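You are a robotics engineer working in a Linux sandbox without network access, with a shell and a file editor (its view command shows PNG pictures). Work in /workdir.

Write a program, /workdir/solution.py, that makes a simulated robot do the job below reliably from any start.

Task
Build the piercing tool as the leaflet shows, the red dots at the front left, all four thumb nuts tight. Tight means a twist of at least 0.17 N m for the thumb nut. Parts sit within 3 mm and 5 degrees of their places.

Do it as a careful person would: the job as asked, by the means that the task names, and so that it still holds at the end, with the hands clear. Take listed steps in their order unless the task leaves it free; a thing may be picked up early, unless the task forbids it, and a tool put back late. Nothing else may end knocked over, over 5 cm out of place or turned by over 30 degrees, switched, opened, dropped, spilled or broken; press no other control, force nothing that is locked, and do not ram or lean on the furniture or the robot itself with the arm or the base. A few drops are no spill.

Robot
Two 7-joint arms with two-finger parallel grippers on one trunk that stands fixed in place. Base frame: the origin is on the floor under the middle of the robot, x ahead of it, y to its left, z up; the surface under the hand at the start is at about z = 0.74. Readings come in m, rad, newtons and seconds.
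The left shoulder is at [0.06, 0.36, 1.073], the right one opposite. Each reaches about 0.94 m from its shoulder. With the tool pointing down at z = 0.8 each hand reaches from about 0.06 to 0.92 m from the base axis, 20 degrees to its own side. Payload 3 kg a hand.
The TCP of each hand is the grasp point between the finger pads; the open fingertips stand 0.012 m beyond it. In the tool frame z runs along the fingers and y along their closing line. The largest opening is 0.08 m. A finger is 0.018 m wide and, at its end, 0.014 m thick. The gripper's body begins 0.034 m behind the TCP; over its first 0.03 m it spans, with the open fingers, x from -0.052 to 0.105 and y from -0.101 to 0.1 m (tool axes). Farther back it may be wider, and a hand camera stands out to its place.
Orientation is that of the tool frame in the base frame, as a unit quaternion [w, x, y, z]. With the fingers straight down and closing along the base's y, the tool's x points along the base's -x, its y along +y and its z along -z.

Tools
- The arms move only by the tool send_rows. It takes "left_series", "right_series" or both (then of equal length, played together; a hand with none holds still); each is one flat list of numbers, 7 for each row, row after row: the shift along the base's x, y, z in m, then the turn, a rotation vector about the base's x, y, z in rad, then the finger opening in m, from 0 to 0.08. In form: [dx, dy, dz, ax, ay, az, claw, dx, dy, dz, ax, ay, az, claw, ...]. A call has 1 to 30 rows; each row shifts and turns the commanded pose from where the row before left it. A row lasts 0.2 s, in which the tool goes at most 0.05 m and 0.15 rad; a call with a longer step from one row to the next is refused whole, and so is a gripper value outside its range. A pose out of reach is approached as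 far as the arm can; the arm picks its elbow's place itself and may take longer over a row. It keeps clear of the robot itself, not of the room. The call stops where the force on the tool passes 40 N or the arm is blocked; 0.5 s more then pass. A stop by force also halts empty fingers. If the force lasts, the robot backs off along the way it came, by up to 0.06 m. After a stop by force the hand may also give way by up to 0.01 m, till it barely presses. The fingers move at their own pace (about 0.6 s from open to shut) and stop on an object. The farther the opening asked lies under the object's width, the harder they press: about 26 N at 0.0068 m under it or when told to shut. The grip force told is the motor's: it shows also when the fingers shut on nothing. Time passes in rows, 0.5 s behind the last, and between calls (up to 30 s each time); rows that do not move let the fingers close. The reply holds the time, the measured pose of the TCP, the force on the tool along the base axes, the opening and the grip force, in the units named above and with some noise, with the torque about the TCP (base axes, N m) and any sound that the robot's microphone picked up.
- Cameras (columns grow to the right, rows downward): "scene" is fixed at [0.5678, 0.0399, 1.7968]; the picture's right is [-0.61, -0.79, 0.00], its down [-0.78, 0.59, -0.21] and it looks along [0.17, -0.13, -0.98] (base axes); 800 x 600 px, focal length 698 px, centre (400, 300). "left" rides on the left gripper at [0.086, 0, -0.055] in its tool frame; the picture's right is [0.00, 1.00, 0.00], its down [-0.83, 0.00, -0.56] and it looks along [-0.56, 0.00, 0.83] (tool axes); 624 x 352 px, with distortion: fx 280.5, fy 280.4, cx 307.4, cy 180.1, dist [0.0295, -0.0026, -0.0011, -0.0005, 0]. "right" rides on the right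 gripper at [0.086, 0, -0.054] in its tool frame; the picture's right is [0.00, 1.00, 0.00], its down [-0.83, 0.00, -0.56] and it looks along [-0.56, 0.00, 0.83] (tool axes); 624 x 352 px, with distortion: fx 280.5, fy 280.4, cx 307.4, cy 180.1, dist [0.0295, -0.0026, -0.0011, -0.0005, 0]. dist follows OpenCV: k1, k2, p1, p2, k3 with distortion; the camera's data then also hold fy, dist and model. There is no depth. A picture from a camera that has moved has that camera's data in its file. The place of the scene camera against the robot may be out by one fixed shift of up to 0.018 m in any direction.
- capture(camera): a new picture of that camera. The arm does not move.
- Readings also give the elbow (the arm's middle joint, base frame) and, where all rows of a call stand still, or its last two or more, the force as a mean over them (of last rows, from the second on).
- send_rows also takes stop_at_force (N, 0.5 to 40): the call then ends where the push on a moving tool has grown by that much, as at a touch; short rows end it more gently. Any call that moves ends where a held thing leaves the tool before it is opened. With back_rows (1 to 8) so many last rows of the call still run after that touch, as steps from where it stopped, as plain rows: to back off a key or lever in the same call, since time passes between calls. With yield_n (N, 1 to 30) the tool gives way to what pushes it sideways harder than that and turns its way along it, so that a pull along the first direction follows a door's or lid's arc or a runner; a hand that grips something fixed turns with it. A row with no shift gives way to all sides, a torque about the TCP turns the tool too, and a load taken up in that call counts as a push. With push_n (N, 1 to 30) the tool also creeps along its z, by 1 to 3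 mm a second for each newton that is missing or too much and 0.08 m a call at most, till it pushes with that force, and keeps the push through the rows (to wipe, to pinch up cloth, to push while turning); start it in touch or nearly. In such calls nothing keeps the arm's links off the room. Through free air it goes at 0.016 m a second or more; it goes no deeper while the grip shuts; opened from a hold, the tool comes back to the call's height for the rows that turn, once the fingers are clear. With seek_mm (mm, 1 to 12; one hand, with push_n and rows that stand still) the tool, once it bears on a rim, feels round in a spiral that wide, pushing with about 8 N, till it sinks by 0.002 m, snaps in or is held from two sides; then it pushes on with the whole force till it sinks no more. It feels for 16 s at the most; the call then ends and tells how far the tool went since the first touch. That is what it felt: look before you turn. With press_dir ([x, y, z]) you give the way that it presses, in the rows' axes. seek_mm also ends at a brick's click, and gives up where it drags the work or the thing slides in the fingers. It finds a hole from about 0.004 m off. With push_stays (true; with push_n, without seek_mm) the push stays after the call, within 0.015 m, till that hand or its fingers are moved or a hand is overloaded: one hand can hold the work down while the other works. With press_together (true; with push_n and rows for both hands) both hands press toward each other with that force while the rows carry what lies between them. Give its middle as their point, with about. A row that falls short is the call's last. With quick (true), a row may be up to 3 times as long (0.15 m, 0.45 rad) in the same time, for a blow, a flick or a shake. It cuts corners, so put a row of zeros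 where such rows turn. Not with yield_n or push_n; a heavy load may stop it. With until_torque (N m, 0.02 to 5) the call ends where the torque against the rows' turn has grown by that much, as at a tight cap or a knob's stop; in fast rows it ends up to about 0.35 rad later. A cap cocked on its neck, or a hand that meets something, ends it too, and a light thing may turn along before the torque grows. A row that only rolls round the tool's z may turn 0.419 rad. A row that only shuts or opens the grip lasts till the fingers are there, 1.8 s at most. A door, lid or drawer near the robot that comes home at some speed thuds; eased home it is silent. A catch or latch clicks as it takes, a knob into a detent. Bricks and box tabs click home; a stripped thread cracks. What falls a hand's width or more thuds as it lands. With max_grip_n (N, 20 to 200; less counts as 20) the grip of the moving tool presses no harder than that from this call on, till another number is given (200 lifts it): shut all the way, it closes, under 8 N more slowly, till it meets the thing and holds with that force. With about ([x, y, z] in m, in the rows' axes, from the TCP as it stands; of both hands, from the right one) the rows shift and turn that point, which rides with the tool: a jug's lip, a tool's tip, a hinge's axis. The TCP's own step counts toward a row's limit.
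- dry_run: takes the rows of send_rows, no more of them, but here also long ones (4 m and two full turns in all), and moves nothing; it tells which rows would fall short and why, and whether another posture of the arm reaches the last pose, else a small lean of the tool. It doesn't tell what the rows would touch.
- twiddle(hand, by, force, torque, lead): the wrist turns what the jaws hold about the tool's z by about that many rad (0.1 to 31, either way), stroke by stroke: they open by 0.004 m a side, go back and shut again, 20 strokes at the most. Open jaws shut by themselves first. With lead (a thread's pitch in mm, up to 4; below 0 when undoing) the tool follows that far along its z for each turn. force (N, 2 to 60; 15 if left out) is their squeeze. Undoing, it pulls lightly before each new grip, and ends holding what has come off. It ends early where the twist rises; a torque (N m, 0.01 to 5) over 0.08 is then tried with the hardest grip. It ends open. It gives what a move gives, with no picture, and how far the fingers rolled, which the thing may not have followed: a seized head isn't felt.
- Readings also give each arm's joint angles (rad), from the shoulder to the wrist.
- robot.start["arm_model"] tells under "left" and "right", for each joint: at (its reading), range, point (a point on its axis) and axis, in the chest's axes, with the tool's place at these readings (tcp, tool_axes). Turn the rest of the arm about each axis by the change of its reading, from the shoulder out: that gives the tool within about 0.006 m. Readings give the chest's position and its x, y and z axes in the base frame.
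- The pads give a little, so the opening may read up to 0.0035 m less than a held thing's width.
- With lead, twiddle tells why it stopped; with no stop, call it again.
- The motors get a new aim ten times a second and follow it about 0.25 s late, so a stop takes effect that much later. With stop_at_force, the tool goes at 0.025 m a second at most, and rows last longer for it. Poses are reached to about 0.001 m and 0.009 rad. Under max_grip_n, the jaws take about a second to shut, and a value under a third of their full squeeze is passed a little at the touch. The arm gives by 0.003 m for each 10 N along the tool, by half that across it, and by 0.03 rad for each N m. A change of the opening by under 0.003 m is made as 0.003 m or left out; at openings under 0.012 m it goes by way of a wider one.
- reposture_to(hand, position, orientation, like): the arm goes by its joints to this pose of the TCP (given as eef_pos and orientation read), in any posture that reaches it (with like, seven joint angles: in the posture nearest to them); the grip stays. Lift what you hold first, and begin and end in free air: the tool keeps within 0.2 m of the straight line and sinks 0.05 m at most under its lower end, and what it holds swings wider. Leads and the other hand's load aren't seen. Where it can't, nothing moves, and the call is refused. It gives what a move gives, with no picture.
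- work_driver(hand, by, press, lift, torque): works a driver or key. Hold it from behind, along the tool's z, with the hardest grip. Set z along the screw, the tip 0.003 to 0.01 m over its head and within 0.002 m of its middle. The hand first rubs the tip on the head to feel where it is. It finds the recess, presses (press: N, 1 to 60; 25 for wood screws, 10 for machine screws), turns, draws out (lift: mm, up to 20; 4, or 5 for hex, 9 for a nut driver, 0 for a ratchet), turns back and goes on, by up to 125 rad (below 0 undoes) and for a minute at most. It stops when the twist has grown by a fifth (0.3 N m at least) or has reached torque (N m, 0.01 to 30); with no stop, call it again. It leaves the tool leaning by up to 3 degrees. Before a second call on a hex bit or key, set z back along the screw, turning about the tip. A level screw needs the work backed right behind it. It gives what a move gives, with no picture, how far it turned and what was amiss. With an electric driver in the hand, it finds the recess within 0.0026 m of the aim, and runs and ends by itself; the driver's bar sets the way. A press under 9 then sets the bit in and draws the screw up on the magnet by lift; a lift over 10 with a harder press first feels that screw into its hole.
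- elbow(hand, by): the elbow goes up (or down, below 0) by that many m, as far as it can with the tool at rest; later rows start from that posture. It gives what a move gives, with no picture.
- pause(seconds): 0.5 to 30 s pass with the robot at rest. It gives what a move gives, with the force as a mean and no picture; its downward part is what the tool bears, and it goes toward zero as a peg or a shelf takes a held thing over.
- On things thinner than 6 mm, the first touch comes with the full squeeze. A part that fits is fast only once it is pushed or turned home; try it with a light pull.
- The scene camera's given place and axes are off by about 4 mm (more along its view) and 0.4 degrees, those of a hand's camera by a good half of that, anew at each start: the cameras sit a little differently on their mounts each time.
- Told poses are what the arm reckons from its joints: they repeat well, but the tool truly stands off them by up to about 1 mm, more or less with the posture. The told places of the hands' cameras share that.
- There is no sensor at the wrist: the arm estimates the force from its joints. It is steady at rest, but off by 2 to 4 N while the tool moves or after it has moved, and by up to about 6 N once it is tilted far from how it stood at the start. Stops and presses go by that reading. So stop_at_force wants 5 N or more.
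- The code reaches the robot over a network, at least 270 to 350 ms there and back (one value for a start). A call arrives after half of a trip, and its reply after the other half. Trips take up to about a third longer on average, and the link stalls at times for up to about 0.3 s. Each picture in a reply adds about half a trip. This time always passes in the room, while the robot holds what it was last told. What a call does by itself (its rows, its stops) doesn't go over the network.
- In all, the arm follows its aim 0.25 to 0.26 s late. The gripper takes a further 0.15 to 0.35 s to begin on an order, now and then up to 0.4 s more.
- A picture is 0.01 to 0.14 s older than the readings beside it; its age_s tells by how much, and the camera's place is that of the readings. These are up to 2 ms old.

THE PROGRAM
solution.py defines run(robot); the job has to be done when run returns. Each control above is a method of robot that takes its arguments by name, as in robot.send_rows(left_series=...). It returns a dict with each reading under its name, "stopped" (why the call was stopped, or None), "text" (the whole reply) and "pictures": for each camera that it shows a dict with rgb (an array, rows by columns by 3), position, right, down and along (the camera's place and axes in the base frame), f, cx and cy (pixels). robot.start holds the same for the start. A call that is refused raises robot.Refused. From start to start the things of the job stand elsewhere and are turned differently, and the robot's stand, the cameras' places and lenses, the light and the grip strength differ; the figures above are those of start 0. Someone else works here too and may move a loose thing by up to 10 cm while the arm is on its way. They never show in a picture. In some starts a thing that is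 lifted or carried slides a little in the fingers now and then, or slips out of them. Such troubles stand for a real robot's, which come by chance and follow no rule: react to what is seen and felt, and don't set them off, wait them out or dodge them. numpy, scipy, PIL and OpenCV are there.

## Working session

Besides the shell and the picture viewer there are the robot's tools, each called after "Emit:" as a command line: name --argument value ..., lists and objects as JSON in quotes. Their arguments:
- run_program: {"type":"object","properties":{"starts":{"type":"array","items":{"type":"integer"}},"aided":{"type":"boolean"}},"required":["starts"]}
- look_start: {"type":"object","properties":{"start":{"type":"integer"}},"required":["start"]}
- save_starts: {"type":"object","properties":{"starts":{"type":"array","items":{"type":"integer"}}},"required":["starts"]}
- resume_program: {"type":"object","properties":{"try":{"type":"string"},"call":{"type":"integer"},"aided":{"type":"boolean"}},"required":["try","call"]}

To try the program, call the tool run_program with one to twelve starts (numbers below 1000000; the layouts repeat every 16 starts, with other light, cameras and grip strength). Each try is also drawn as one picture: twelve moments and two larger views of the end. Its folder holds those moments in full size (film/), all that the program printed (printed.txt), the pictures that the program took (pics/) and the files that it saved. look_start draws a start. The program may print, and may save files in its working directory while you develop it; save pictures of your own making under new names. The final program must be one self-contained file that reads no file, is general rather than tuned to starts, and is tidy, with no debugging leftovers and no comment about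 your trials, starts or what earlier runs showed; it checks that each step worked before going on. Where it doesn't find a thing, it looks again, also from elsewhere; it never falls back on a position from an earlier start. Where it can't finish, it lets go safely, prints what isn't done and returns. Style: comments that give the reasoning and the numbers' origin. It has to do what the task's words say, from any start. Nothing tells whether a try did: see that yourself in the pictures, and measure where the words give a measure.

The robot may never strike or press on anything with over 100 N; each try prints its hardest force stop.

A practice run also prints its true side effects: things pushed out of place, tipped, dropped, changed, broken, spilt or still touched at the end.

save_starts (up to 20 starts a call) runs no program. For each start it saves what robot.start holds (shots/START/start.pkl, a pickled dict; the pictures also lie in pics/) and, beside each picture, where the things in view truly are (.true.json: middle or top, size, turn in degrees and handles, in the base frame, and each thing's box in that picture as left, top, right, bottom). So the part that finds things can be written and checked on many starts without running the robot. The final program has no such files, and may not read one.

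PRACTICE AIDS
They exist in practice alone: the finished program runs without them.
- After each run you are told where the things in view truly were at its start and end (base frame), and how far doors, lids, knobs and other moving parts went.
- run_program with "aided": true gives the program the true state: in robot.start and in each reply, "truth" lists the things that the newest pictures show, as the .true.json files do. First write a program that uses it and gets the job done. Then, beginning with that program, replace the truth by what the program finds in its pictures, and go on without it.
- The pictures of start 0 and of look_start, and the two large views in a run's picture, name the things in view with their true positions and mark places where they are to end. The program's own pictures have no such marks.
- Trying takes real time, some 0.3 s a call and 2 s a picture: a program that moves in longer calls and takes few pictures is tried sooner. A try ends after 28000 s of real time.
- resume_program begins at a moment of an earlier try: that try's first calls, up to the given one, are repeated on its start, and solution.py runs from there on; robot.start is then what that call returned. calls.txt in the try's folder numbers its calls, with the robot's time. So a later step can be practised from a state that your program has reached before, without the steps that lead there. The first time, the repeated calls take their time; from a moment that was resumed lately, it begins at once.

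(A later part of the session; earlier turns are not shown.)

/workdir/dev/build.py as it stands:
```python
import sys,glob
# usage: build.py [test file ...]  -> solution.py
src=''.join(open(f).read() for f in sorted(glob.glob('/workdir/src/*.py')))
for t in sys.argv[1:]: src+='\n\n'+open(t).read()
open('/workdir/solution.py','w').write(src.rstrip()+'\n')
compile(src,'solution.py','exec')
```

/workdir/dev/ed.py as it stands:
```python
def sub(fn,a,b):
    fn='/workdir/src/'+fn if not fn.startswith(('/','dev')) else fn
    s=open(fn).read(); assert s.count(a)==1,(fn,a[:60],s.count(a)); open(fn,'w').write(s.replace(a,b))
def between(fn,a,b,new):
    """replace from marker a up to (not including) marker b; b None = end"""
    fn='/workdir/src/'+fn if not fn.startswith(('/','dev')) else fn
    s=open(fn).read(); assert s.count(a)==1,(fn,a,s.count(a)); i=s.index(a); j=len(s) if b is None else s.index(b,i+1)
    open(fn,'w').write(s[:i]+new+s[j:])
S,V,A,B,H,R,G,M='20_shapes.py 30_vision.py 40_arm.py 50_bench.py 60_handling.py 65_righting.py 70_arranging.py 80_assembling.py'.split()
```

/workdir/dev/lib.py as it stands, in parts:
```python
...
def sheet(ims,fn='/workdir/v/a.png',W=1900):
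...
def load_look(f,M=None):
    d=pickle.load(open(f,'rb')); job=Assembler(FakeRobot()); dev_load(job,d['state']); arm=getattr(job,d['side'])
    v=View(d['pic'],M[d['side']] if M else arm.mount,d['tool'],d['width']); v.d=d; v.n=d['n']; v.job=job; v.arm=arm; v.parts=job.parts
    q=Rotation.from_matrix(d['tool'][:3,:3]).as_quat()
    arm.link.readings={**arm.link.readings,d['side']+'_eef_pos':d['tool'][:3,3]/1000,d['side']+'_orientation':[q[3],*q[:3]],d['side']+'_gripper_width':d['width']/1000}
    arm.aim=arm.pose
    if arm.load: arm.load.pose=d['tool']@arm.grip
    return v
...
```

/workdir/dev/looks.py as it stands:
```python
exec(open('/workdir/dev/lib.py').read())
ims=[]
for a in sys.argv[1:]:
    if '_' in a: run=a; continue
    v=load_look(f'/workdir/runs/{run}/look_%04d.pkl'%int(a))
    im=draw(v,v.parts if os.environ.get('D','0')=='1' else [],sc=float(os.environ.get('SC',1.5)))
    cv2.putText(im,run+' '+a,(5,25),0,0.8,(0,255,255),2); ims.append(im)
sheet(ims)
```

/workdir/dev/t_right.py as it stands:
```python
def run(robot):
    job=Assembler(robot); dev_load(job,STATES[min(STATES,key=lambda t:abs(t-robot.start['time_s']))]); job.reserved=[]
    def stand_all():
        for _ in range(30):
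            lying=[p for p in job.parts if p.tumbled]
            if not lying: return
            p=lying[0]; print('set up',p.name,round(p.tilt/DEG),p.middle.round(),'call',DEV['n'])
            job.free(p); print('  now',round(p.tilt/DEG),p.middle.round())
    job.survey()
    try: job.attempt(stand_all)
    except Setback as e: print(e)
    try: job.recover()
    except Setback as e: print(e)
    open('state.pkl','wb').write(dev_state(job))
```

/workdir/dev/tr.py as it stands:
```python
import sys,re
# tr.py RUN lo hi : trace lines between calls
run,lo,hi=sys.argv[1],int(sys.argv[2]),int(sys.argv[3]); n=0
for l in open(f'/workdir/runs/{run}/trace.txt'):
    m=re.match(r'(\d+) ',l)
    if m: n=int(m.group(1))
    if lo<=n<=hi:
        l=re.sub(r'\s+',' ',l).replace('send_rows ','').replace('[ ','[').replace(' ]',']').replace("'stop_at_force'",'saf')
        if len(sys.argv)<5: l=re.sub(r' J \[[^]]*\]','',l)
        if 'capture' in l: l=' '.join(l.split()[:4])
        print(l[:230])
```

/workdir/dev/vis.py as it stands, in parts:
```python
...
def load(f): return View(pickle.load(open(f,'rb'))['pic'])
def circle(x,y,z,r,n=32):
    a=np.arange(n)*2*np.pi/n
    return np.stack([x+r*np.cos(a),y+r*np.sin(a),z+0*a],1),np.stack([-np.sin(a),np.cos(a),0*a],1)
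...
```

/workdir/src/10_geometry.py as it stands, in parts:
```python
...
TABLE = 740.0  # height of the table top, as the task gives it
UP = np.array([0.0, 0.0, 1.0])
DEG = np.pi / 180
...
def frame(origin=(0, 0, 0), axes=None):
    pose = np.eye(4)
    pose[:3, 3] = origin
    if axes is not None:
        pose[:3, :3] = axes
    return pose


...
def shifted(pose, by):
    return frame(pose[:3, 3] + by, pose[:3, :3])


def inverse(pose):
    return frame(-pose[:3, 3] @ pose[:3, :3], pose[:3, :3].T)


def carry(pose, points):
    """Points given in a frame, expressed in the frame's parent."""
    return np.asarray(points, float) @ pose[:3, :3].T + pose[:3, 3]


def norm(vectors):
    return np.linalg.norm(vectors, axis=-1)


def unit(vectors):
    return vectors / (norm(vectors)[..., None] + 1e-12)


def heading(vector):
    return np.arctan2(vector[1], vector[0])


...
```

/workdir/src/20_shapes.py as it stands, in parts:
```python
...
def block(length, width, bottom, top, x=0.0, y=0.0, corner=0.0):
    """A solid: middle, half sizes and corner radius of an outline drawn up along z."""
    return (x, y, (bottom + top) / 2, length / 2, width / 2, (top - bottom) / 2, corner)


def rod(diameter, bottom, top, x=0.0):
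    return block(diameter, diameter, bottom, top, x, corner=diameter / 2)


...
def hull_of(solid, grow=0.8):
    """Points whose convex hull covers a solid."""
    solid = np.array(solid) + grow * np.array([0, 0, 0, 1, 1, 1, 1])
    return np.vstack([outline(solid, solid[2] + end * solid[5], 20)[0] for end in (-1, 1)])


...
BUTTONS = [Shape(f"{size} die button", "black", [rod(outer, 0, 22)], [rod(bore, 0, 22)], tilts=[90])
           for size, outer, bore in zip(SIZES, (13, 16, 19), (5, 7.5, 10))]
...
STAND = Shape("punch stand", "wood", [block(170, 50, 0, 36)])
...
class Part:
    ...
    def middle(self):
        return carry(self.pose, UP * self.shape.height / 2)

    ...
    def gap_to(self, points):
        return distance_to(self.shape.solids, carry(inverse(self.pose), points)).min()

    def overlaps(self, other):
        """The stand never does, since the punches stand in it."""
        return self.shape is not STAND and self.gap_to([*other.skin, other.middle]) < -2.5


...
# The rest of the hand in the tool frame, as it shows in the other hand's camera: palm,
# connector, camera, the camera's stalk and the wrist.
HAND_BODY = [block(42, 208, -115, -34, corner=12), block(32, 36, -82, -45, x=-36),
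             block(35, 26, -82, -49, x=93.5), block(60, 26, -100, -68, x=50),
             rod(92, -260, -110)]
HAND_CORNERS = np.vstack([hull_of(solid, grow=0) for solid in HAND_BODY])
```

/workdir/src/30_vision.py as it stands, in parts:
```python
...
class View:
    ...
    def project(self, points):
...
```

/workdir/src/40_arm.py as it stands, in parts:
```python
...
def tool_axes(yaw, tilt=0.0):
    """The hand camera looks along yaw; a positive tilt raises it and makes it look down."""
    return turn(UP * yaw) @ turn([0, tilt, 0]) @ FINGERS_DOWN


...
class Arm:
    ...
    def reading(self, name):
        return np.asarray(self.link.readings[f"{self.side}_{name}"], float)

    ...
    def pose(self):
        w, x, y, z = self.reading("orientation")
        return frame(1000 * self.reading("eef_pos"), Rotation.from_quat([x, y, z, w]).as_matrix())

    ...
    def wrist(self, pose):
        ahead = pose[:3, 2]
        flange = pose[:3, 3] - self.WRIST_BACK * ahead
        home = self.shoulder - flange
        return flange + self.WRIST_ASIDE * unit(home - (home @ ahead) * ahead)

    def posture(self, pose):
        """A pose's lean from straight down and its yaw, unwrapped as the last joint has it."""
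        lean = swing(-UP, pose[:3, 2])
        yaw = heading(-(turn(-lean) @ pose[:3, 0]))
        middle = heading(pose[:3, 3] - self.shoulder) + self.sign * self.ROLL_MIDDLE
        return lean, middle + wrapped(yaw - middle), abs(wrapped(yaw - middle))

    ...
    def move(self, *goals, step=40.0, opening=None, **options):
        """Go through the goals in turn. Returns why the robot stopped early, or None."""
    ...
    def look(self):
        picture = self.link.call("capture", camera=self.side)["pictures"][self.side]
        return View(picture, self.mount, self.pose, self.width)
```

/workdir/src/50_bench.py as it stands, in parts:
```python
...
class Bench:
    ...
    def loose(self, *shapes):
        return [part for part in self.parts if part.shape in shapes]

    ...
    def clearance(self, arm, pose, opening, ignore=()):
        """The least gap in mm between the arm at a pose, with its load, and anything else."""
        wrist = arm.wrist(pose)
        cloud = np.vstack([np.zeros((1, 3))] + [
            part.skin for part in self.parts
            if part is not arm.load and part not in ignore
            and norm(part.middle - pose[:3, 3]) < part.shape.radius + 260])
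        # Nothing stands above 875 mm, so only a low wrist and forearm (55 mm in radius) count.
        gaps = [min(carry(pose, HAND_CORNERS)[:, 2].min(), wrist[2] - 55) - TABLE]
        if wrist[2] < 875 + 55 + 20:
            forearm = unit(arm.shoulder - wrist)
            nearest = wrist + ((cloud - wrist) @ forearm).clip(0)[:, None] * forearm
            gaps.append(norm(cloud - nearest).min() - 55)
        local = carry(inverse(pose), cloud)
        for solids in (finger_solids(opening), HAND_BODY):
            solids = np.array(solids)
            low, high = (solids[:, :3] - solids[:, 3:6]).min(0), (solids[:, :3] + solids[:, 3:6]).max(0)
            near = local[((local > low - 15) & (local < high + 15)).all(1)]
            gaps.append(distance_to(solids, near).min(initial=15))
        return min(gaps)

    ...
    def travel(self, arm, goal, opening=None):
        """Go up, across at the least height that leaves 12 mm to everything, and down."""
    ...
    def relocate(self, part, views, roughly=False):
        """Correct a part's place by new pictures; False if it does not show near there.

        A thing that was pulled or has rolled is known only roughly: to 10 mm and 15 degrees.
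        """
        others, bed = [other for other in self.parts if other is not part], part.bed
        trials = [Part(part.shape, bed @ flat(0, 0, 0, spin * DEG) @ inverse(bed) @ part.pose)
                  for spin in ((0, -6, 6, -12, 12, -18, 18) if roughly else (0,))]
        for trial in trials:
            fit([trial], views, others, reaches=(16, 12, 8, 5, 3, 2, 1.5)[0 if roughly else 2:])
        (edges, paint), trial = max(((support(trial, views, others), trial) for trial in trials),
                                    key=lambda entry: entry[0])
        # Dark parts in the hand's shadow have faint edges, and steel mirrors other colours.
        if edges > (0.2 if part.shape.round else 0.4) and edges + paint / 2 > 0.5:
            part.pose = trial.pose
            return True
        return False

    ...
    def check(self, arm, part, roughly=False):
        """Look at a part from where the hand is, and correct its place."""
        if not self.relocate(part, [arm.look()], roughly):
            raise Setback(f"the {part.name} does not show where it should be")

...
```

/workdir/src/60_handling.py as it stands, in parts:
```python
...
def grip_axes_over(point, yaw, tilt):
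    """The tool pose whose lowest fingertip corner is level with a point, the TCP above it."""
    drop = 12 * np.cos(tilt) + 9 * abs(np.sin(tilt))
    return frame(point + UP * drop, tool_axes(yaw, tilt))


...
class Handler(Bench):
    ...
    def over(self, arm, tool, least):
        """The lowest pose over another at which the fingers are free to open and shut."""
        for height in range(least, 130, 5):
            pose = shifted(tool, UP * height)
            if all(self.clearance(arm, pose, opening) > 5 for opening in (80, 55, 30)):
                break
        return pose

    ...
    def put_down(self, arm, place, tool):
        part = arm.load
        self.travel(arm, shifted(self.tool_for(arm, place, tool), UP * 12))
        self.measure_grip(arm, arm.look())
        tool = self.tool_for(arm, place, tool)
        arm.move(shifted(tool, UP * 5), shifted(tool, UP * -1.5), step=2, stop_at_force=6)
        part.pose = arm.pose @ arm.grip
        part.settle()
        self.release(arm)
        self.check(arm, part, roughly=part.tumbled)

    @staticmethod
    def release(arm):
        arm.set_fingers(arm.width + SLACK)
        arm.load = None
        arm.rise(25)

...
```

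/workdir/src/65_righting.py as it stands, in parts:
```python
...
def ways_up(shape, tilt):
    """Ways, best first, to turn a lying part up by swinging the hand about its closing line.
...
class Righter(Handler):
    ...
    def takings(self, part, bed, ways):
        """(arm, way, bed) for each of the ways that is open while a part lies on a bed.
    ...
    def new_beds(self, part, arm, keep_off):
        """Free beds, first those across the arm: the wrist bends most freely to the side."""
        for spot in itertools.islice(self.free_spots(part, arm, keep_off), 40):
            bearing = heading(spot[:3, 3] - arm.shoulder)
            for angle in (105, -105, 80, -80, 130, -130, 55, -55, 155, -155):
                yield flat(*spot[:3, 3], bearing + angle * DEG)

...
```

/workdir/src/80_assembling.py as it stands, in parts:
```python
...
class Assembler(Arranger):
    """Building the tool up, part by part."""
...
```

Emit:
resume_program --try "034_start55" --call 227 --aided true

```text
start 55: the program ran to its end; ended at 1179 s after 352 calls; force stops 1, the hardest at 40 N; side effects: none; picture: runs/038_start55/film.png
truly, at the start (base frame, m): bolster middle [0.797, -0.103, 0.796], turned -61.0 degrees; die plate middle [0.868, -0.315, 0.747], turned -84.0 degrees; small die button middle [0.672, 0.067, 0.751], turned -92.0 degrees; small punch middle [0.868, 0.134, 0.773], turned -96.0 degrees; medium die button middle [0.744, 0.095, 0.751], turned -89.0 degrees; medium punch middle [0.863, 0.085, 0.773], turned -96.0 degrees; large die button middle [0.771, 0.136, 0.751], turned -56.0 degrees; large punch middle [0.873, 0.184, 0.773], turned -96.0 degrees; spacer middle [0.735, 0.048, 0.746], turned -110.0 degrees; spacer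 middle [0.665, 0.158, 0.746], turned -89.0 degrees; stripper plate middle [0.763, -0.317, 0.745], turned -110.0 degrees; die spring middle [0.653, 0.107, 0.77], turned -93.0 degrees; die spring middle [0.8, 0.252, 0.77], turned -95.0 degrees; punch holder middle [0.821, -0.483, 0.761], turned -18.0 degrees; backing plate middle [0.639, -0.307, 0.75], turned -87.0 degrees; thumb nut middle [0.622, -0.025, 0.747], turned -62.0 degrees
truly, at the end (base frame, m): bolster middle [0.797, -0.103, 0.796], turned -60.0 degrees; die plate middle [0.868, -0.315, 0.747], turned -84.0 degrees; small die button middle [0.672, 0.067, 0.751], turned -92.0 degrees; small punch middle [0.64, 0.209, 0.767], turned -10.0 degrees; medium die button middle [0.762, 0.129, 0.751], turned -129.0 degrees; medium punch middle [0.609, 0.3, 0.767], turned -13.0 degrees; large die button middle [0.66, 0.124, 0.751], turned -93.0 degrees; large punch middle [0.69, 0.32, 0.767], turned 152.0 degrees; spacer middle [0.719, 0.177, 0.746], turned 111.0 degrees; spacer middle [0.581, 0.117, 0.746], turned -91.0 degrees; stripper plate middle [0.763, -0.317, 0.745], turned -110.0 degrees; die spring middle [0.771, 0.339, 0.77], turned -132.0 degrees; die spring middle [0.8, 0.252, 0.77], turned -95.0 degrees; punch holder middle [0.821, -0.483, 0.761], turned -18.0 degrees; backing plate middle [0.639, -0.307, 0.75], turned -87.0 degrees; thumb nut middle [0.661, 0.011, 0.747], turned 63.0 degrees
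set up die spring 90 [769. 347. 755.] call 59
setback: the die spring does not show where it should be
set up thumb nut 180 [ 690. -553.  747.] call 110
  now 90 [ 708. -571.  752.]
set up thumb nut 90 [ 708. -571.  752.] call 131
  now 0 [ 709. -574.  747.]
set up medium die button 90 [749. 139. 748.] call 150
STOP 163 stopped in row 7 (left hand): the force on the tool passed its limit at 40 N (the readings are from after the 
setback: the left arm did not get to its goal (stopped in row 7 (left hand): the force on the tool passed its limit at 40 N (the readings are from after the stop); the commanded pose is now the measured one)
set up medium die button 90 [760. 129. 748.] call 206
  now 0 [762. 129. 751.]
set up large die button 90 [652. 131. 749.] call 225
  now 0 [660. 129. 751.]
set up medium punch 84 [600. 231. 746.] call 245
  now 0 [609. 295. 768.]
set up small punch 84 [637. 207. 745.] call 265
setback: the small punch does not show where it should be
set up small punch 84 [638. 207. 745.] call 307
  now 0 [640. 210. 767.]
set up large punch 84 [668. 319. 748.] call 326
  now 0 [688. 313. 767.]
```

```bash
cd /workdir && python3 dev/tr.py 038_start55 151 166 J | cut -c1-230; grep -B9 "SETBACK the small punch" runs/038_start55/trace.txt | cut -c1-100;  grep -B2 "SETBACK the die spring" runs/038_start55/trace.txt | cut -c1-100; grep -A1 '^[0-9]* .* capture' runs/038_start55/trace.txt | grep -B1 support | awk '{print $1,$3,$4,$5,$6,$7,$8}' | tr '\n' ' ' | cut -c1-2500
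```

```text
151 784.1 dry_run l 5 [348.38 -314.72 -242.18] 80.0 -> [399.4 450.6 1050.2] F [1.0, -0.1, -3.4] w 80.0 0.0 J [-1.1 -0.8 0.7 2.7 0.5 1.2 -0.7] {'every row is in reach': ''} 
152 784.1 dry_run l 13 [355.98 -327.51 -241.08] 80.0 -> [399.4 450.6 1050.2] F [1.0, -0.1, -3.4] w 80.0 0.0 J [-1.1 -0.8 0.7 2.7 0.5 1.2 -0.7] {'every row is in reach': ''} 
# take ['left', 'medium die button', ''] real 302 
153 788.1 l 12 [348.38 -314.72 -207.] 80.0 -> [747.3 136.7 844.8] F [-1.6, 0.6, -2.1] w 80.0 0.1 J [-2. -1.4 1.9 1.3 0.8 1.3 1.5] 
154 789.7 l 4 [1.08 -1.42 -36.98] 80.0 -> [748.3 134.7 807.6] F [-1.9, 1.5, -0.9] w 80.0 0.1 J [-2. -1.5 1.9 1.2 0.8 1.2 1.5] 
155 789.7 capture l
# support medium die button [0.85 0.22] [750.11 149.82 748.] 
# support medium die button [0.85 0.22] [750.11 149.82 748.] 
# support medium die button [0.85 0.22] [750.08 149.83 748.] 
# support medium die button [0.85 0.22] [750.14 149.82 748.] 
# support medium die button [0.85 0.22] [750.09 149.83 748.] 
# support medium die button [0.85 0.22] [750.14 149.82 748.] 
# support medium die button [0.85 0.22] [750.07 149.83 748.] 
156 791.9 l 1 [0. 0. 0.] 26.0 -> [748.5 134.6 807.2] F [-2.0, 1.5, -1.2] w 26.2 0.0 J [-2. -1.5 1.9 1.2 0.8 1.2 1.5] 
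157 795.5 l 14 [-0.81 -0.24 -50.] 26.0 {saf: 10} -> [748. 134.9 756.4] F [-1.6, 0.2, -2.7] w 26.2 0.2 J [-2.1 -1.5 2. 1.2 0.8 1.2 1.5] 
158 796.5 l 1 [-0.43 0.14 1.42] 26.0 -> [748. 134.9 758.4] F [-1.2, -0.2, -2.6] w 26.2 0.0 J [-2. -1.5 2. 1.2 0.8 1.2 1.5] 
159 797.9 l 1 [0. 0. 0.] 0.0 -> [748. 134.9 758.4] F [-1.2, -0.2, -2.7] w 15.4 32.8 J [-2. -1.5 2. 1.2 0.8 1.2 1.5] 
160 799.2 l 3 [0. 0. 15.] 0.0 -> [748. 134.4 773.5] F [0.7, 0.7, -4.2] w 15.4 32.6 J [-2. -1.5 2. 1.2 0.8 1.2 1.5] 
# put_down ['left', '', ''] real 312 
161 801.0 l 4 [0. 0. 78.31] 0.0 -> [747. 134.8 852.] F [-0.4, 0.5, -2.4] w 15.4 33.0 J [-2. -1.4 1.9 1.3 0.8 1.2 1.5] 
162 807.2 l 27 [8.15 -13.03 0.] 0.0 -> [756.1 121.9 851.5] F [-0.8, 1.2, -0.5] w 15.4 33.3 J [-2. -1.2 2.2 1.4 -0. 0.9 -1.5] 
163 809.4 l 7 [0. 0. -80.] 0.0 -> [755.6 121.3 786.2] F [-2.3, 2.7, -3.7] w 15.4 32.9 J [-2.1 -1.3 2.3 1.4 0. 0.8 -1.4] stopped in row 7 (left hand): the force on the tool passed its limit at 40 N (the readings are from after the 
# SETBACK the left arm did not get to its goal (stopped in row 7 (left hand): the force on the tool passed its limit at 40 N (the readings are from after the stop); the commanded pose is now the measured one) 
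# let_go ['left'] real 322 
164 816.1 l 29 [0. 0. 113.8] 0.0 {saf: 20} -> [755.8 121.5 899.4] F [0.7, 0.7, -2.2] w 15.4 32.9 J [-2. -1.1 2.2 1.4 -0. 0.9 -1.5] 
# put_down ['left', '', ''] real 328 
165 819.1 l 11 [4.35 12.76 -109.6] 0.0 -> [759.8 134.3 789.7] F [-0.3, 0.5, -2.6] w 15.4 32.3 J [-2.5 -1. 2.6 1.4 1.2 1. -2.] 
166 820.3 l 2 [0. 0. -20.] 0.0 -> [760.1 133.9 769.3] F [-0.2, 0.7, -2.5] w 15.4 33.2 J [-2.5 -1.1 2.5 1.4 1.3 1.1 -2.] 
269 1025.2 send_rows l 2 [  0.   0. -19.] 80.0  -> [636.8 207.3 805.2] F [-0.3, 0.0, -0.7] w 79.7 0.
270 1025.2 capture l 1 [0. 0. 0.] 0.0  -> [636.8 207.3 805.2] F [-0.3, 0.0, -0.7] w 79.7 0.0 J [ 0. 
#   support small punch [0.45 0.  ] [624.07 179.67 742.23]
#   support small punch [0.16 0.  ] [631.33 180.28 742.23]
#   support small punch [0.48 0.  ] [621.14 181.34 742.23]
#   support small punch [0.42 0.  ] [624.33 180.72 742.23]
#   support small punch [0.4 0. ] [624.45 179.59 742.23]
#   support small punch [0.41 0.  ] [623.91 179.75 742.23]
#   support small punch [0.39 0.  ] [625.06 180.93 742.23]
# SETBACK the small punch does not show where it should be
76 627.2 capture l 1 [0. 0. 0.] 0.0  -> [772.2 344.7 818.1] F [0.6, 0.1, -1.7] w 39.0 0.1 J [-2.8 -1
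#   support die spring [0.34 0.09] [770.63 337.75 740.  ]
# SETBACK the die spring does not show where it should be
64 capture l 1 [0. 0. 0.] # die spring [0.58 0.85] [796.91 356.92 --       76 capture l 1 [0. 0. 0.] # die spring [0.34 0.09] [770.63 337.75 --       117 capture r 1 [0. 0. 0.] # thumb nut [0.66 0.94] [ 689.48 --       129 capture r 1 [0. 0. 0.] # thumb nut [0.38 0.94] [ 712.59 --       136 capture r 1 [0. 0. 0.] # thumb nut [0.74 0.95] [ 707.87 --       148 capture r 1 [0. 0. 0.] # thumb nut [0.89 0.95] [ 709.4 --       155 capture l 1 [0. 0. 0.] # medium die button [0.85 0.22] [750.11 --       171 capture l 1 [0. 0. 0.] # medium die button [0.53 0.39] [758.98 --       211 capture l 1 [0. 0. 0.] # medium die button [0.82 0.28] [760.76 --       223 capture l 1 [0. 0. 0.] # medium die button [0.82 0.89] [762.03 --       230 capture l 1 [0. 0. 0.] # large die button [0.85 0.44] [643.74 --       243 capture l 1 [0. 0. 0.] # large die button [0.4 0.39] [660.38 --       250 capture l 1 [0. 0. 0.] # medium punch [0.43 0.94] [627.67 228.55 --       263 capture l 1 [0. 0. 0.] # medium punch [0.5 0.85] [608.89 294.85 --       270 capture l 1 [0. 0. 0.] # small punch [0.45 0. ] [624.07 --       312 capture l 1 [0. 0. 0.] # small punch [0.68 0. ] [622.33 --       324 capture l 1 [0. 0. 0.] # small punch [0.47 0.95] [640.23 209.55 --       331 capture l 1 [0. 0. 0.] # large punch [0.35 0.59] [660.39 345. --       344 capture l 1 [0. 0. 0.] # large punch [0.52 0.62] [687.59 313.44 
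```

```bash
cd /workdir && cat > dev/c2.py <<'E'
exec(open('/workdir/dev/lib.py').read())
v=load_look('/workdir/runs/038_start55/look_0155.pkl'); job=v.job; arm=job.left
part=job.loose(BUTTONS[1])[0]
import re
L=[l for l in open('/workdir/runs/038_start55/trace.txt') if l.startswith('163 ')][0]
print(L[-300:])
for p in job.parts:
    if norm(p.middle-(756,121,760))<200: print(p.name,p.middle.round(),round(heading(p.pose[:3,0])/DEG))
W=ways_up(part.shape,part.tilt)
for a,w,old in itertools.islice(job.takings(part,part.bed,W),1):
    for new in itertools.islice(job.new_beds(part,a,()),12):
        T=new@w.placing
        print(new[:2,3],round(heading(new[:3,0])/DEG),T[:3,3].round(),T[:3,2].round(2),[round(job.clearance(a,shifted(T,UP*h),26,[part]),1) for h in (0,12,25,40,55,70)])
E
python3 dev/c2.py; D=1 SC=1.45 python3 dev/looks.py 038_start55 76 155 171 243 270 312
```

```text
163 809.4 send_rows l 7 [  0.   0. -80.] 0.0  -> [755.6 121.3 786.2] F [-2.3, 2.7, -3.7] w 15.4 32.9 J [-2.1 -1.3  2.3  1.4  0.   0.8 -1.4] stopped in row 7 (left hand): the force on the tool passed its limit at 40 N (the readings are from after the  

punch stand [868. 135. 758.] -96
die spring [800. 252. 771.] 2
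small die button [673.  68. 751.] 1
thumb nut [661.  11. 747.] -2
medium die button [749. 139. 748.] 82
large die button [653. 131. 749.] -154
spacer [581. 117. 746.] 3
spacer [719. 178. 746.] -3
medium punch [600. 231. 746.] 177
small punch [638. 206. 745.] 61
large punch [601. 229. 748.] 175
[760. 130.] 87 [760. 121. 759.] [ 0.04  0.74 -0.67] [np.float64(-25.3), np.float64(-16.5), np.float64(-6.9), np.float64(4.1), np.float64(15.0), np.float64(15.0)]
[760. 130.] -123 [765. 137. 759.] [-0.4  -0.62 -0.67] [np.float64(-6.4), np.float64(2.4), np.float64(10.8), np.float64(15.0), np.float64(15.0), np.float64(15.0)]
[760. 130.] 62 [756. 122. 759.] [ 0.35  0.65 -0.67] [np.float64(4.9), np.float64(12.3), np.float64(15.0), np.float64(15.0), np.float64(15.0), np.float64(15.0)]
[760. 130.] -98 [761. 138. 759.] [-0.11 -0.73 -0.67] [np.float64(-6.7), np.float64(2.4), np.float64(8.6), np.float64(15.0), np.float64(15.0), np.float64(15.0)]
[760. 130.] 112 [763. 122. 759.] [-0.27  0.69 -0.67] [np.float64(-6.4), np.float64(2.4), np.float64(15.0), np.float64(15.0), np.float64(15.0), np.float64(15.0)]
[760. 130.] -148 [767. 134. 759.] [-0.63 -0.39 -0.67] [np.float64(-6.7), np.float64(0.0), np.float64(7.7), np.float64(15.0), np.float64(15.0), np.float64(15.0)]
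[760. 130.] 37 [753. 125. 759.] [ 0.59  0.44 -0.67] [np.float64(-0.2), np.float64(-0.2), np.float64(-0.1), np.float64(4.0), np.float64(11.9), np.float64(15.0)]
[760. 130.] -73 [758. 138. 759.] [ 0.21 -0.71 -0.67] [np.float64(0.9), np.float64(8.0), np.float64(15.0), np.float64(15.0), np.float64(15.0), np.float64(15.0)]
[760. 130.] 137 [766. 124. 759.] [-0.54  0.51 -0.67] [np.float64(-6.8), np.float64(-0.3), np.float64(2.6), np.float64(5.0), np.float64(11.9), np.float64(15.0)]
[760. 130.] -173 [768. 131. 759.] [-0.73 -0.09 -0.67] [np.float64(-13.9), np.float64(-6.4), np.float64(0.4), np.float64(8.6), np.float64(15.0), np.float64(15.0)]
[740. 110.] 85 [739. 102. 759.] [ 0.07  0.74 -0.67] [np.float64(-29.5), np.float64(-23.5), np.float64(-15.8), np.float64(-6.0), np.float64(5.1), np.float64(14.3)]
[740. 110.] -125 [745. 117. 759.] [-0.43 -0.6  -0.67] [np.float64(-6.7), np.float64(2.4), np.float64(15.0), np.float64(15.0), np.float64(15.0), np.float64(15.0)]
```

View /workdir/v/a.png

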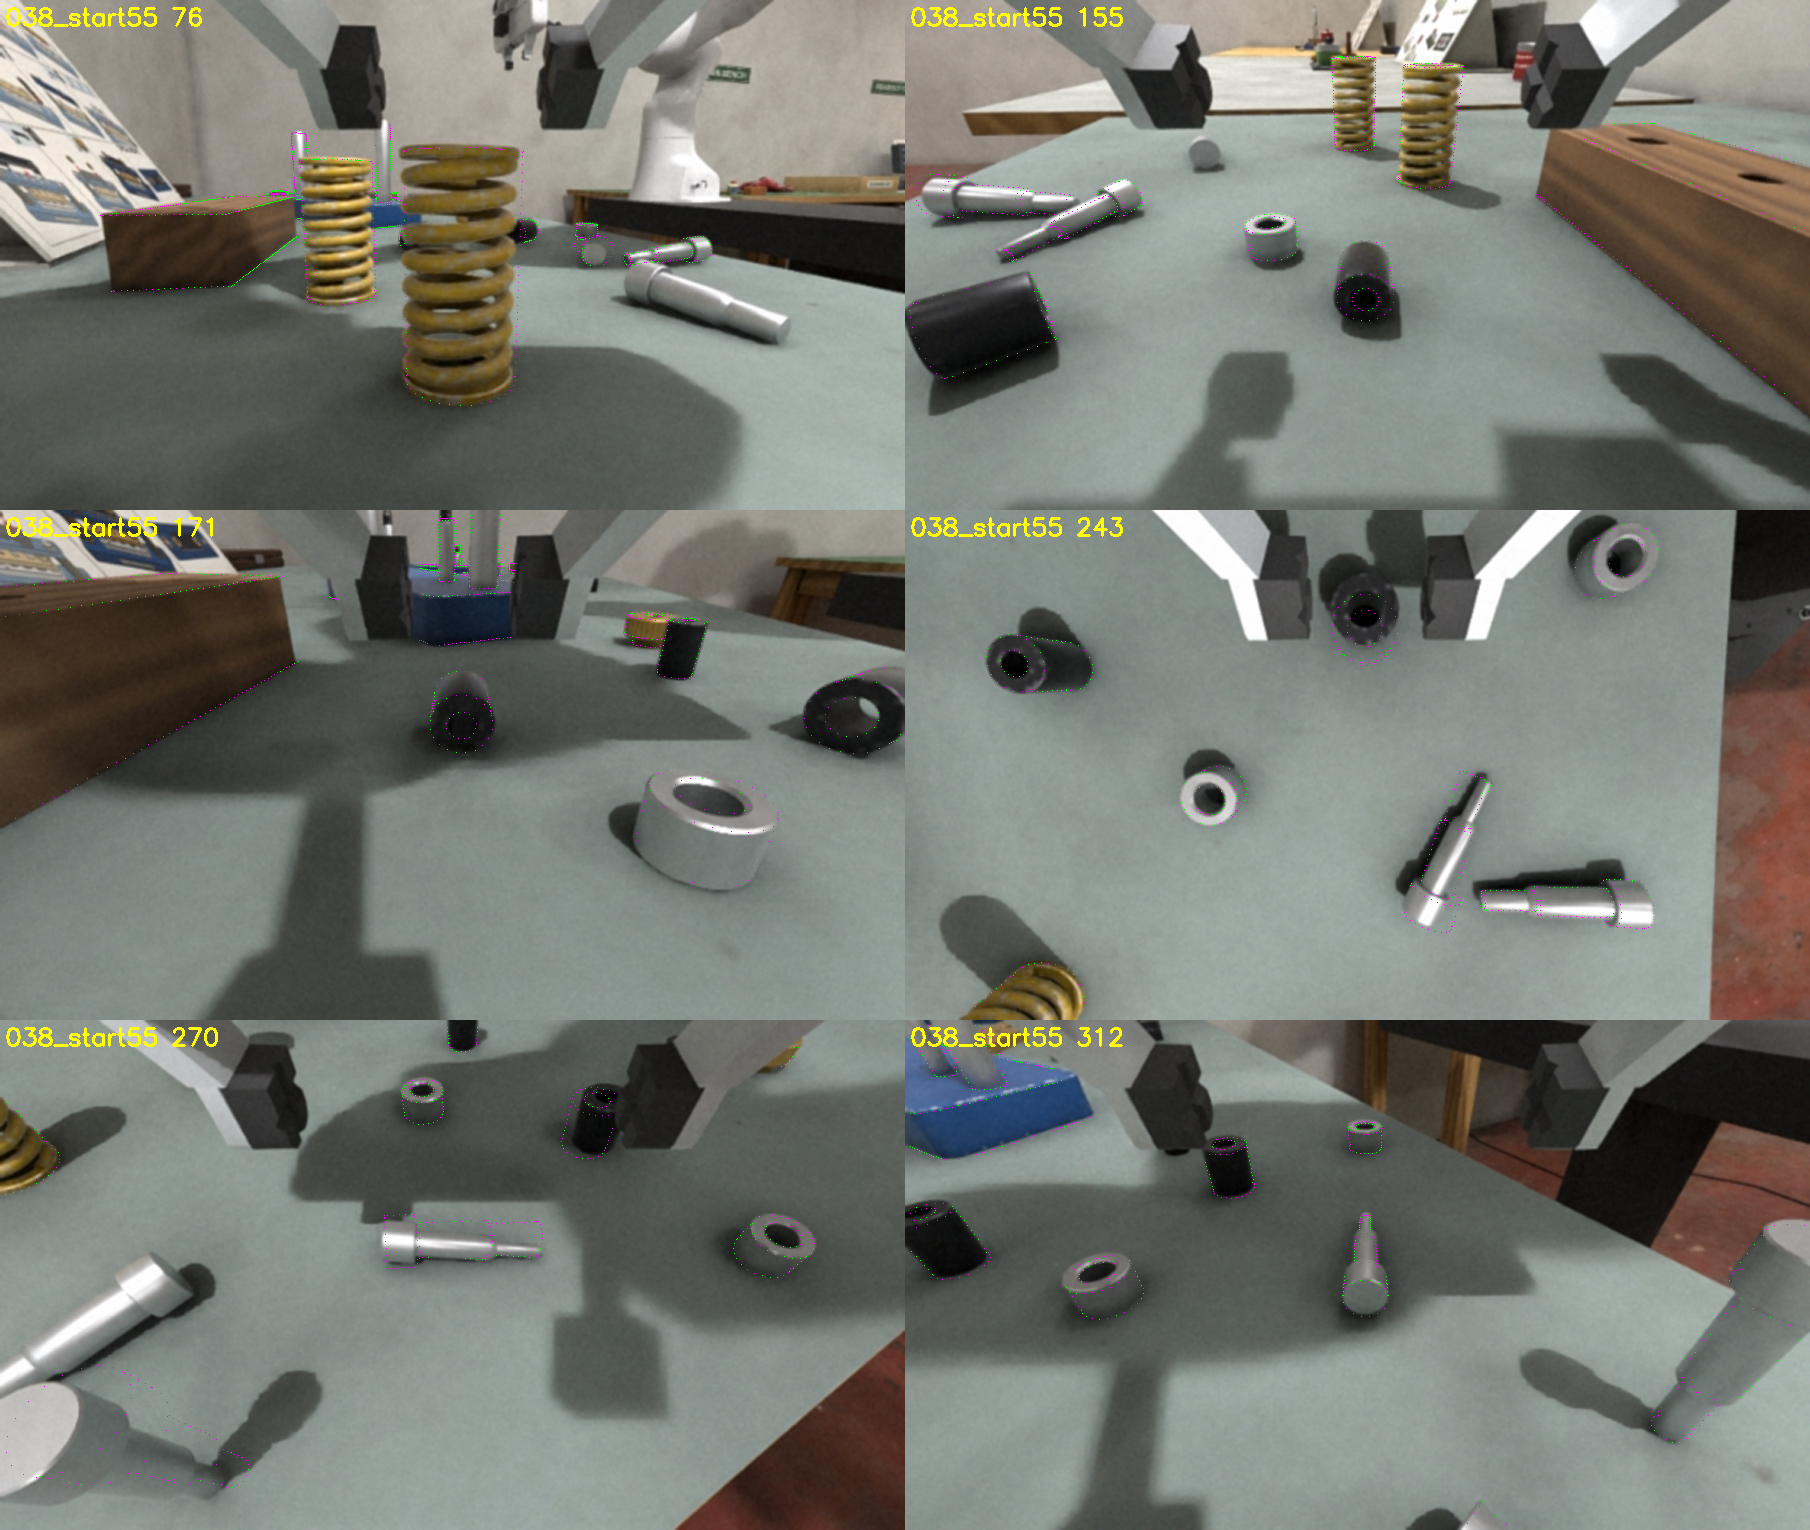

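```bash
cd /workdir && cat dev/h1.py | head -30; ls runs | tr '\n' ' '
```

```text
exec(open('/workdir/dev/lib.py').read())
rows=[]
for run in sorted(glob.glob('/workdir/runs/033_*')):
    last=None
    for f in sorted(glob.glob(run+'/look_*.pkl')):
        d=pickle.load(open(f,'rb')); st=pickle.loads(d['state']); a=st['arms'][0 if d['side']=='left' else 1]
        if a[1] is None: last=None; continue
        v=load_look(f); arm=v.arm; p=arm.load
        first=last is None
        if first: g0=arm.grip
        last=f
        T=[1000*np.array(t['centre']) for t in d['truth'] if t['name']==p.name]
        if not T: continue
        c=min(T,key=lambda t:norm(t-p.middle)); tl=inverse(v.tool)
        p.pose=v.tool@g0
        e0=carry(tl,c)-carry(tl,p.middle)
        others=[o for o in v.parts if o is not p]; out=[]
        for spread,reaches in ((IN_HAND,(4,3,2,1.5)),(SLID,(14,10,7,5,3,2,1.5))):
            t=Part(p.shape,p.pose); fit([t],[v],others,spread,v.tool[:3,:3],reaches=reaches)
            out.append((carry(tl,t.middle)-carry(tl,p.middle),support(t,[v],others)))
        rows.append((run[-2:],d['n'],p.name,first,e0,out))
pickle.dump(rows,open('/workdir/dev/h1.pkl','wb'))
for r in rows:
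    e0,((d1,s1),(d2,s2))=r[4],r[5]
    if max(abs(e0[0]),abs(e0[2]))>1.6 or s2[0]-s1[0]>0.1 or s1[0]<0.35 or abs(d1[0]-e0[0])>1.3:
        print(r[0],r[1],r[2][:14].ljust(14),int(r[3]),'true',e0[[0,2]].round(1),'in',d1[[0,2]].round(1),np.round(s1,2),'slid',d2[[0,2]].round(1),np.round(s2,2))
print(len(rows))
002_start0 003_start0 004_start0 005_start0 006_start0 007_start9 008_start0 009_start0 010_start17 010_start18 010_start19 010_start20 010_start21 010_start22 010_start23 010_start24 010_start25 010_start26 010_start27 010_start28 011_start4 012_start0 012_start2 013_start0 013_start2 014_start0 015_start0 016_start0 017_start0 018_start0 019_start0 020_start0 021_start0 022_start0 023_start0 024_start0 025_start0 026_start0 027_start0 028_start0 029_start0 030_start0 031_start0 032_start33 032_start34 032_start35 033_start33 033_start35 033_start36 033_start37 033_start38 033_start39 033_start40 033_start41 033_start42 033_start43 034_start48 034_start50 034_start55 034_start61 035_start48 036_start55 037_start55 038_start55 
```

```bash
cd /workdir && cat > dev/t_hand.py <<'E'
def run(robot):
    job=Assembler(robot); L,Rr=job.left,job.right
    axes=tool_axes(90*DEG,-56*DEG)
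    Rr.move(frame(np.array([560,-260,1010])-axes@job.CAMERA,axes))
    out=[]
    for yaw,tilt in ((0,0),(-45,0),(-90,0),(-135,0),(-180,0),(60,48)):
        L.move(frame((580,130,880),tool_axes(yaw*DEG,tilt*DEG)))
        v=Rr.look(); out.append((v.n,L.pose,L.reading('joint angles'),L.reading('elbow')))
    pickle.dump(out,open('hands.pkl','wb'))
E
python3 dev/build.py dev/t_common.py dev/t_hand.py
```

```text
(no output)
```

Emit:
run_program --starts '[0]' --aided true

```text
start 0: the program ran to its end; ended at 25 s after 14 calls; force stops 0; side effects: none; picture: runs/039_start0/film.png
truly, at the start (base frame, m): bolster middle [0.793, -0.109, 0.796], turned -82.0 degrees; die plate middle [0.901, -0.27, 0.747], turned -92.0 degrees; small die button middle [0.678, 0.186, 0.751], turned -86.0 degrees; small punch middle [0.881, 0.172, 0.773], turned -118.0 degrees; medium die button middle [0.754, 0.067, 0.751], turned -124.0 degrees; medium punch middle [0.857, 0.128, 0.773], turned -118.0 degrees; large die button middle [0.782, 0.107, 0.751], turned -69.0 degrees; large punch middle [0.904, 0.216, 0.773], turned -118.0 degrees; spacer middle [0.608, -0.054, 0.746], turned -90.0 degrees; spacer middle [0.679, 0.127, 0.746], turned -55.0 degrees; stripper plate middle [0.75, -0.371, 0.745], turned -88.0 degrees; die spring middle [0.624, 0.12, 0.77], turned -118.0 degrees; die spring middle [0.719, 0.175, 0.77], turned -81.0 degrees; punch holder middle [0.767, -0.509, 0.761], turned -16.0 degrees; backing plate middle [0.654, -0.356, 0.75], turned -126.0 degrees; thumb nut middle [0.703, -0.031, 0.747], turned -60.0 degrees
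truly, at the end (base frame, m): bolster middle [0.793, -0.109, 0.796], turned -82.0 degrees; die plate middle [0.901, -0.27, 0.747], turned -92.0 degrees; small die button middle [0.678, 0.186, 0.751], turned -86.0 degrees; small punch middle [0.881, 0.172, 0.773], turned -118.0 degrees; medium die button middle [0.754, 0.067, 0.751], turned -124.0 degrees; medium punch middle [0.857, 0.128, 0.773], turned -118.0 degrees; large die button middle [0.782, 0.107, 0.751], turned -69.0 degrees; large punch middle [0.904, 0.216, 0.773], turned -118.0 degrees; spacer middle [0.608, -0.054, 0.746], turned -90.0 degrees; spacer middle [0.679, 0.127, 0.746], turned -55.0 degrees; stripper plate middle [0.75, -0.371, 0.745], turned -88.0 degrees; die spring middle [0.624, 0.12, 0.77], turned -118.0 degrees; die spring middle [0.719, 0.175, 0.77], turned -81.0 degrees; punch holder middle [0.767, -0.509, 0.761], turned -16.0 degrees; thumb nut middle [0.703, -0.031, 0.747], turned -60.0 degrees; thumb nut middle [0.656, -0.064, 0.747], turned -94.0 degrees
```

```bash
cd /workdir && cat > dev/h2.py <<'E'
exec(open('/workdir/dev/lib.py').read())
ims=[]
for n,T,J,E in pickle.load(open('/workdir/runs/039_start0/hands.pkl','rb')):
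    v=load_look('/workdir/runs/039_start0/look_%04d.pkl'%n); sc=2.4
    im=cv2.resize((v.image*255).astype(np.uint8)[...,::-1],None,fx=sc,fy=sc,interpolation=cv2.INTER_CUBIC)
    for s in HAND_BODY:
        cv2.polylines(im,[cv2.convexHull(((v.project(carry(T,hull_of(s,0)))+.5)*sc).astype(np.int32))],True,(0,255,0),1)
    a=Arm.__new__(Arm); a.shoulder=np.array([60,360,1073.]); w=a.wrist(T)
    cv2.circle(im,tuple((v.project(w[None])[0]*sc).astype(int)),int(55*280/norm(w-v.pose[:3,3])*sc),(255,0,255),1)
    im=np.ascontiguousarray(im[::-1,::-1][100:800,430:1060]); cv2.putText(im,str(round(heading(-T[:3,0])/DEG)),(5,25),0,0.8,(0,255,255),2); ims.append(im)
sheet(ims)
E
python3 dev/h2.py
```

```text
(no output)
```

View /workdir/v/a.png

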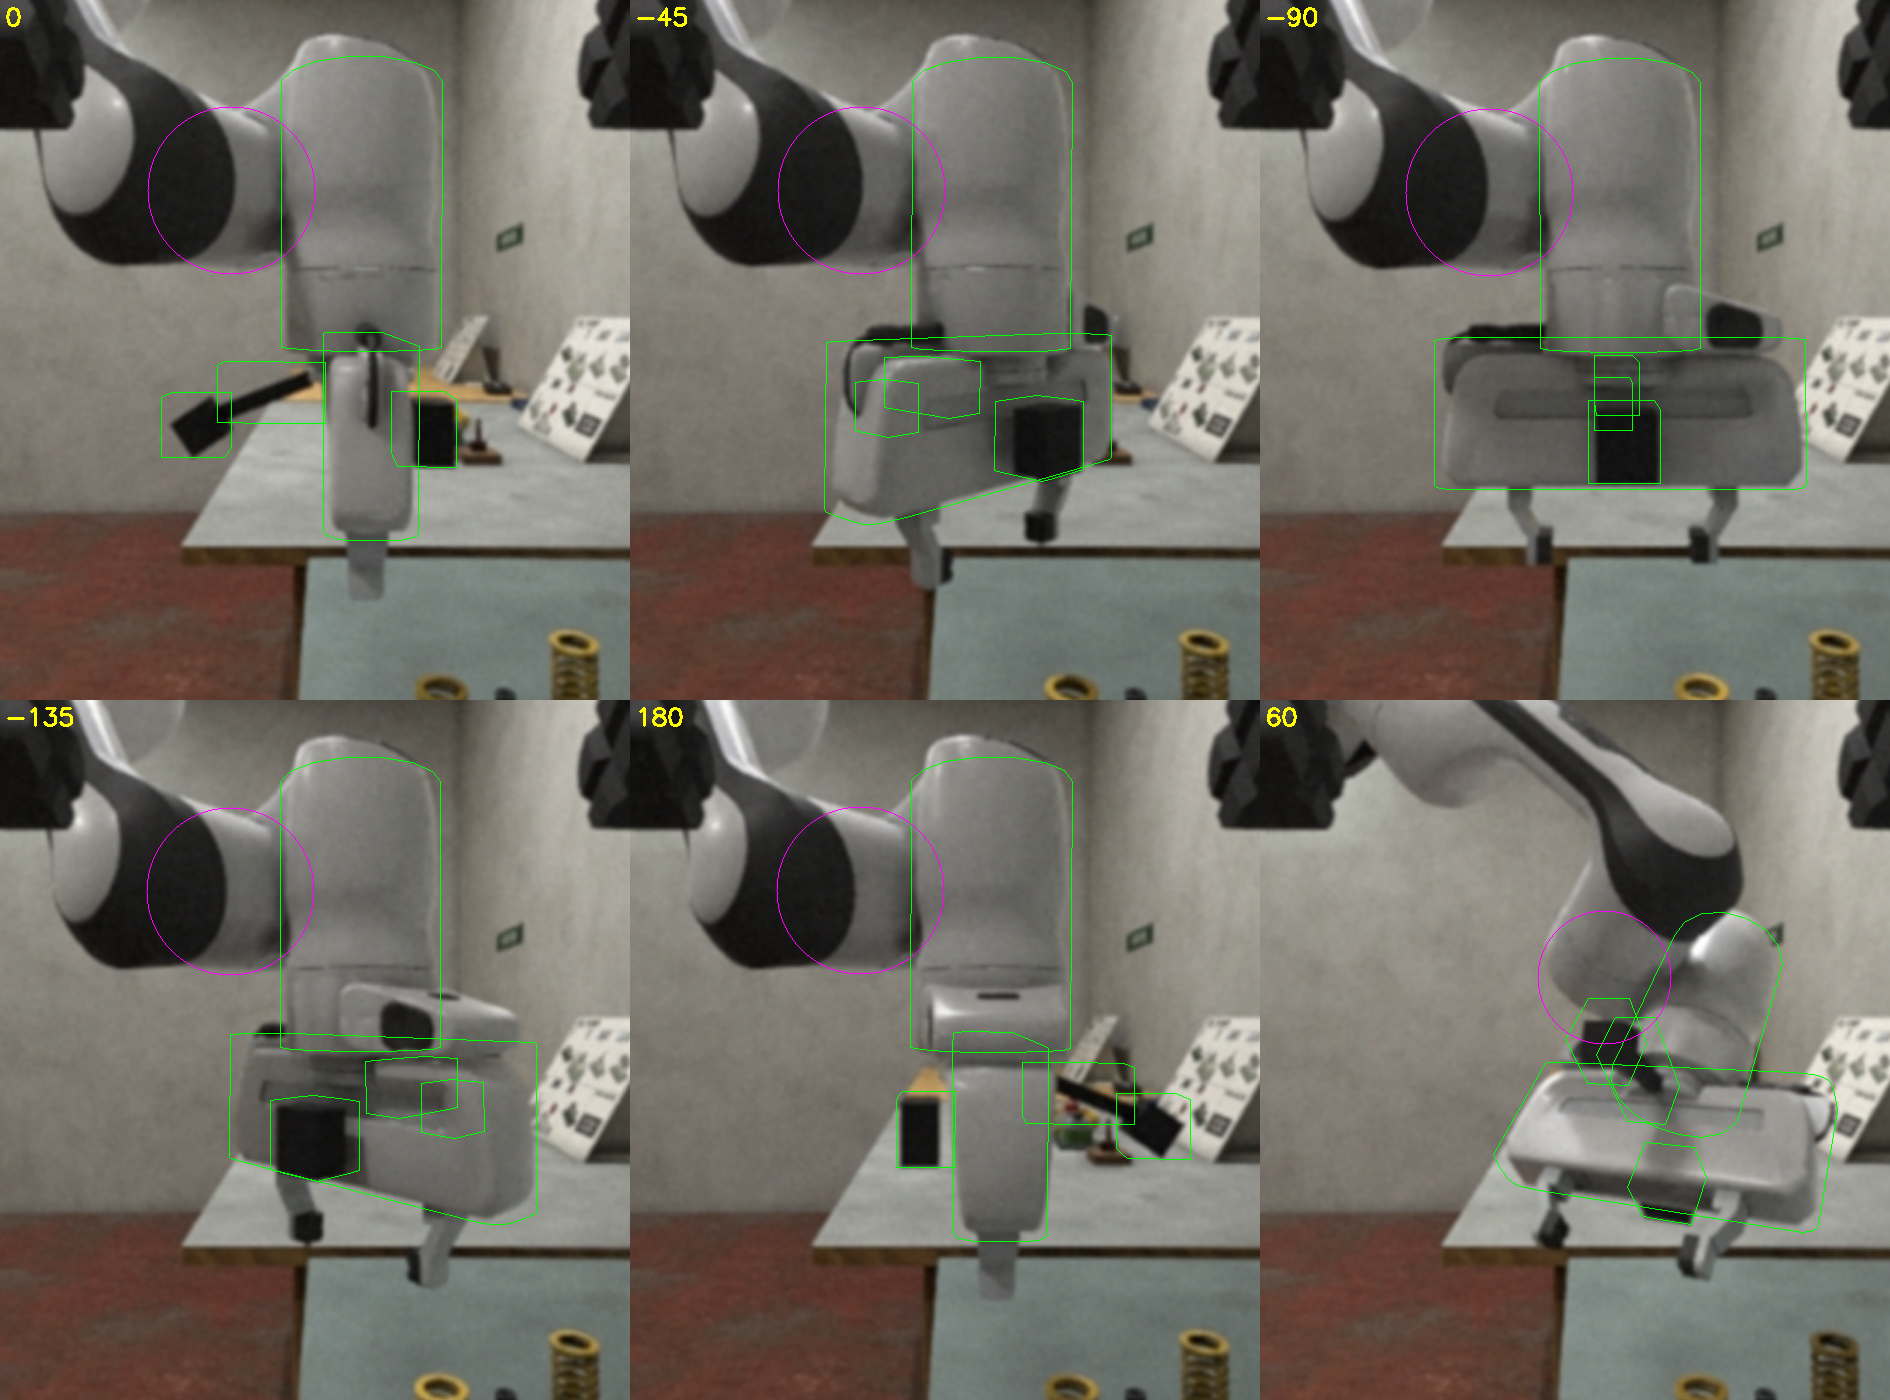

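```bash
cd /workdir && python3 - <<'E'
exec(open('/workdir/dev/ed.py').read())
sub(S,'''# connector, camera, the camera's stalk and the wrist.''','''# connector, camera, the camera's stalk, the wrist and the handle on it.''')
sub(S,'''             rod(92, -260, -110)]''','''             rod(92, -260, -110), block(70, 100, -150, -108, y=50, corner=12)]''')
sub(S,'''        return self.shape is not STAND and self.gap_to([*other.skin, other.middle]) < -2.5
''','''        return self.shape is not STAND and (
            self.gap_to(other.skin) < -2.5 or self.gap_to([other.middle]) < 1)
''')
between(B,'''        wrist = arm.wrist(pose)
''','''        local = carry(inverse(pose), cloud)''','''        cloud = np.vstack([np.zeros((1, 3))] + [
            part.skin for part in self.parts
            if part is not arm.load and part not in ignore
            and norm(part.middle - pose[:3, 3]) < part.shape.radius + 300])
        gaps = [carry(pose, HAND_CORNERS)[:, 2].min() - TABLE]
        # The forearm is 55 mm in radius, and forks 75 mm to one side to hold the wrist joint.
        wrist = arm.wrist(pose)
        for end in (wrist, wrist + 75 * unit(np.cross(wrist - pose[:3, 3], pose[:3, 2]))):
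            if end[2] < 950:  # nothing stands above 875 mm
                forearm = unit(arm.shoulder - end)
                nearest = end + ((cloud - end) @ forearm).clip(0)[:, None] * forearm
                gaps.append(min(norm(cloud - nearest).min(), end[2] - TABLE) - 55)
''')
sub(B,'''            low, high = (solids[:, :3] - solids[:, 3:6]).min(0), (solids[:, :3] + solids[:, 3:6]).max(0)
            near = local[((local > low - 15) & (local < high + 15)).all(1)]
''','''            middles, halves = solids[:, :3], solids[:, 3:6] + 15
            near = local[((local > (middles - halves).min(0))
                          & (local < (middles + halves).max(0))).all(1)]
''')
sub(B,'''        if edges > (0.2 if part.shape.round else 0.4) and edges + paint / 2 > 0.5:
''','''        if edges > 0.4 or (part.shape.round and edges > 0.2 and edges + paint / 2 > 0.5):
''')
sub(H,'''        self.release(arm)
        self.check(arm, part, roughly=part.tumbled)
''','''        self.release(arm)
        above = grip_axes_over(part.middle, arm.posture(arm.aim)[1], 0)
        self.travel(arm, self.over(arm, above, 40), opening=80)
        self.check(arm, part, roughly=True)
''')
E
python3 dev/build.py dev/t_common.py dev/t_state4.py dev/t_right.py
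```

```text
(no output)
```

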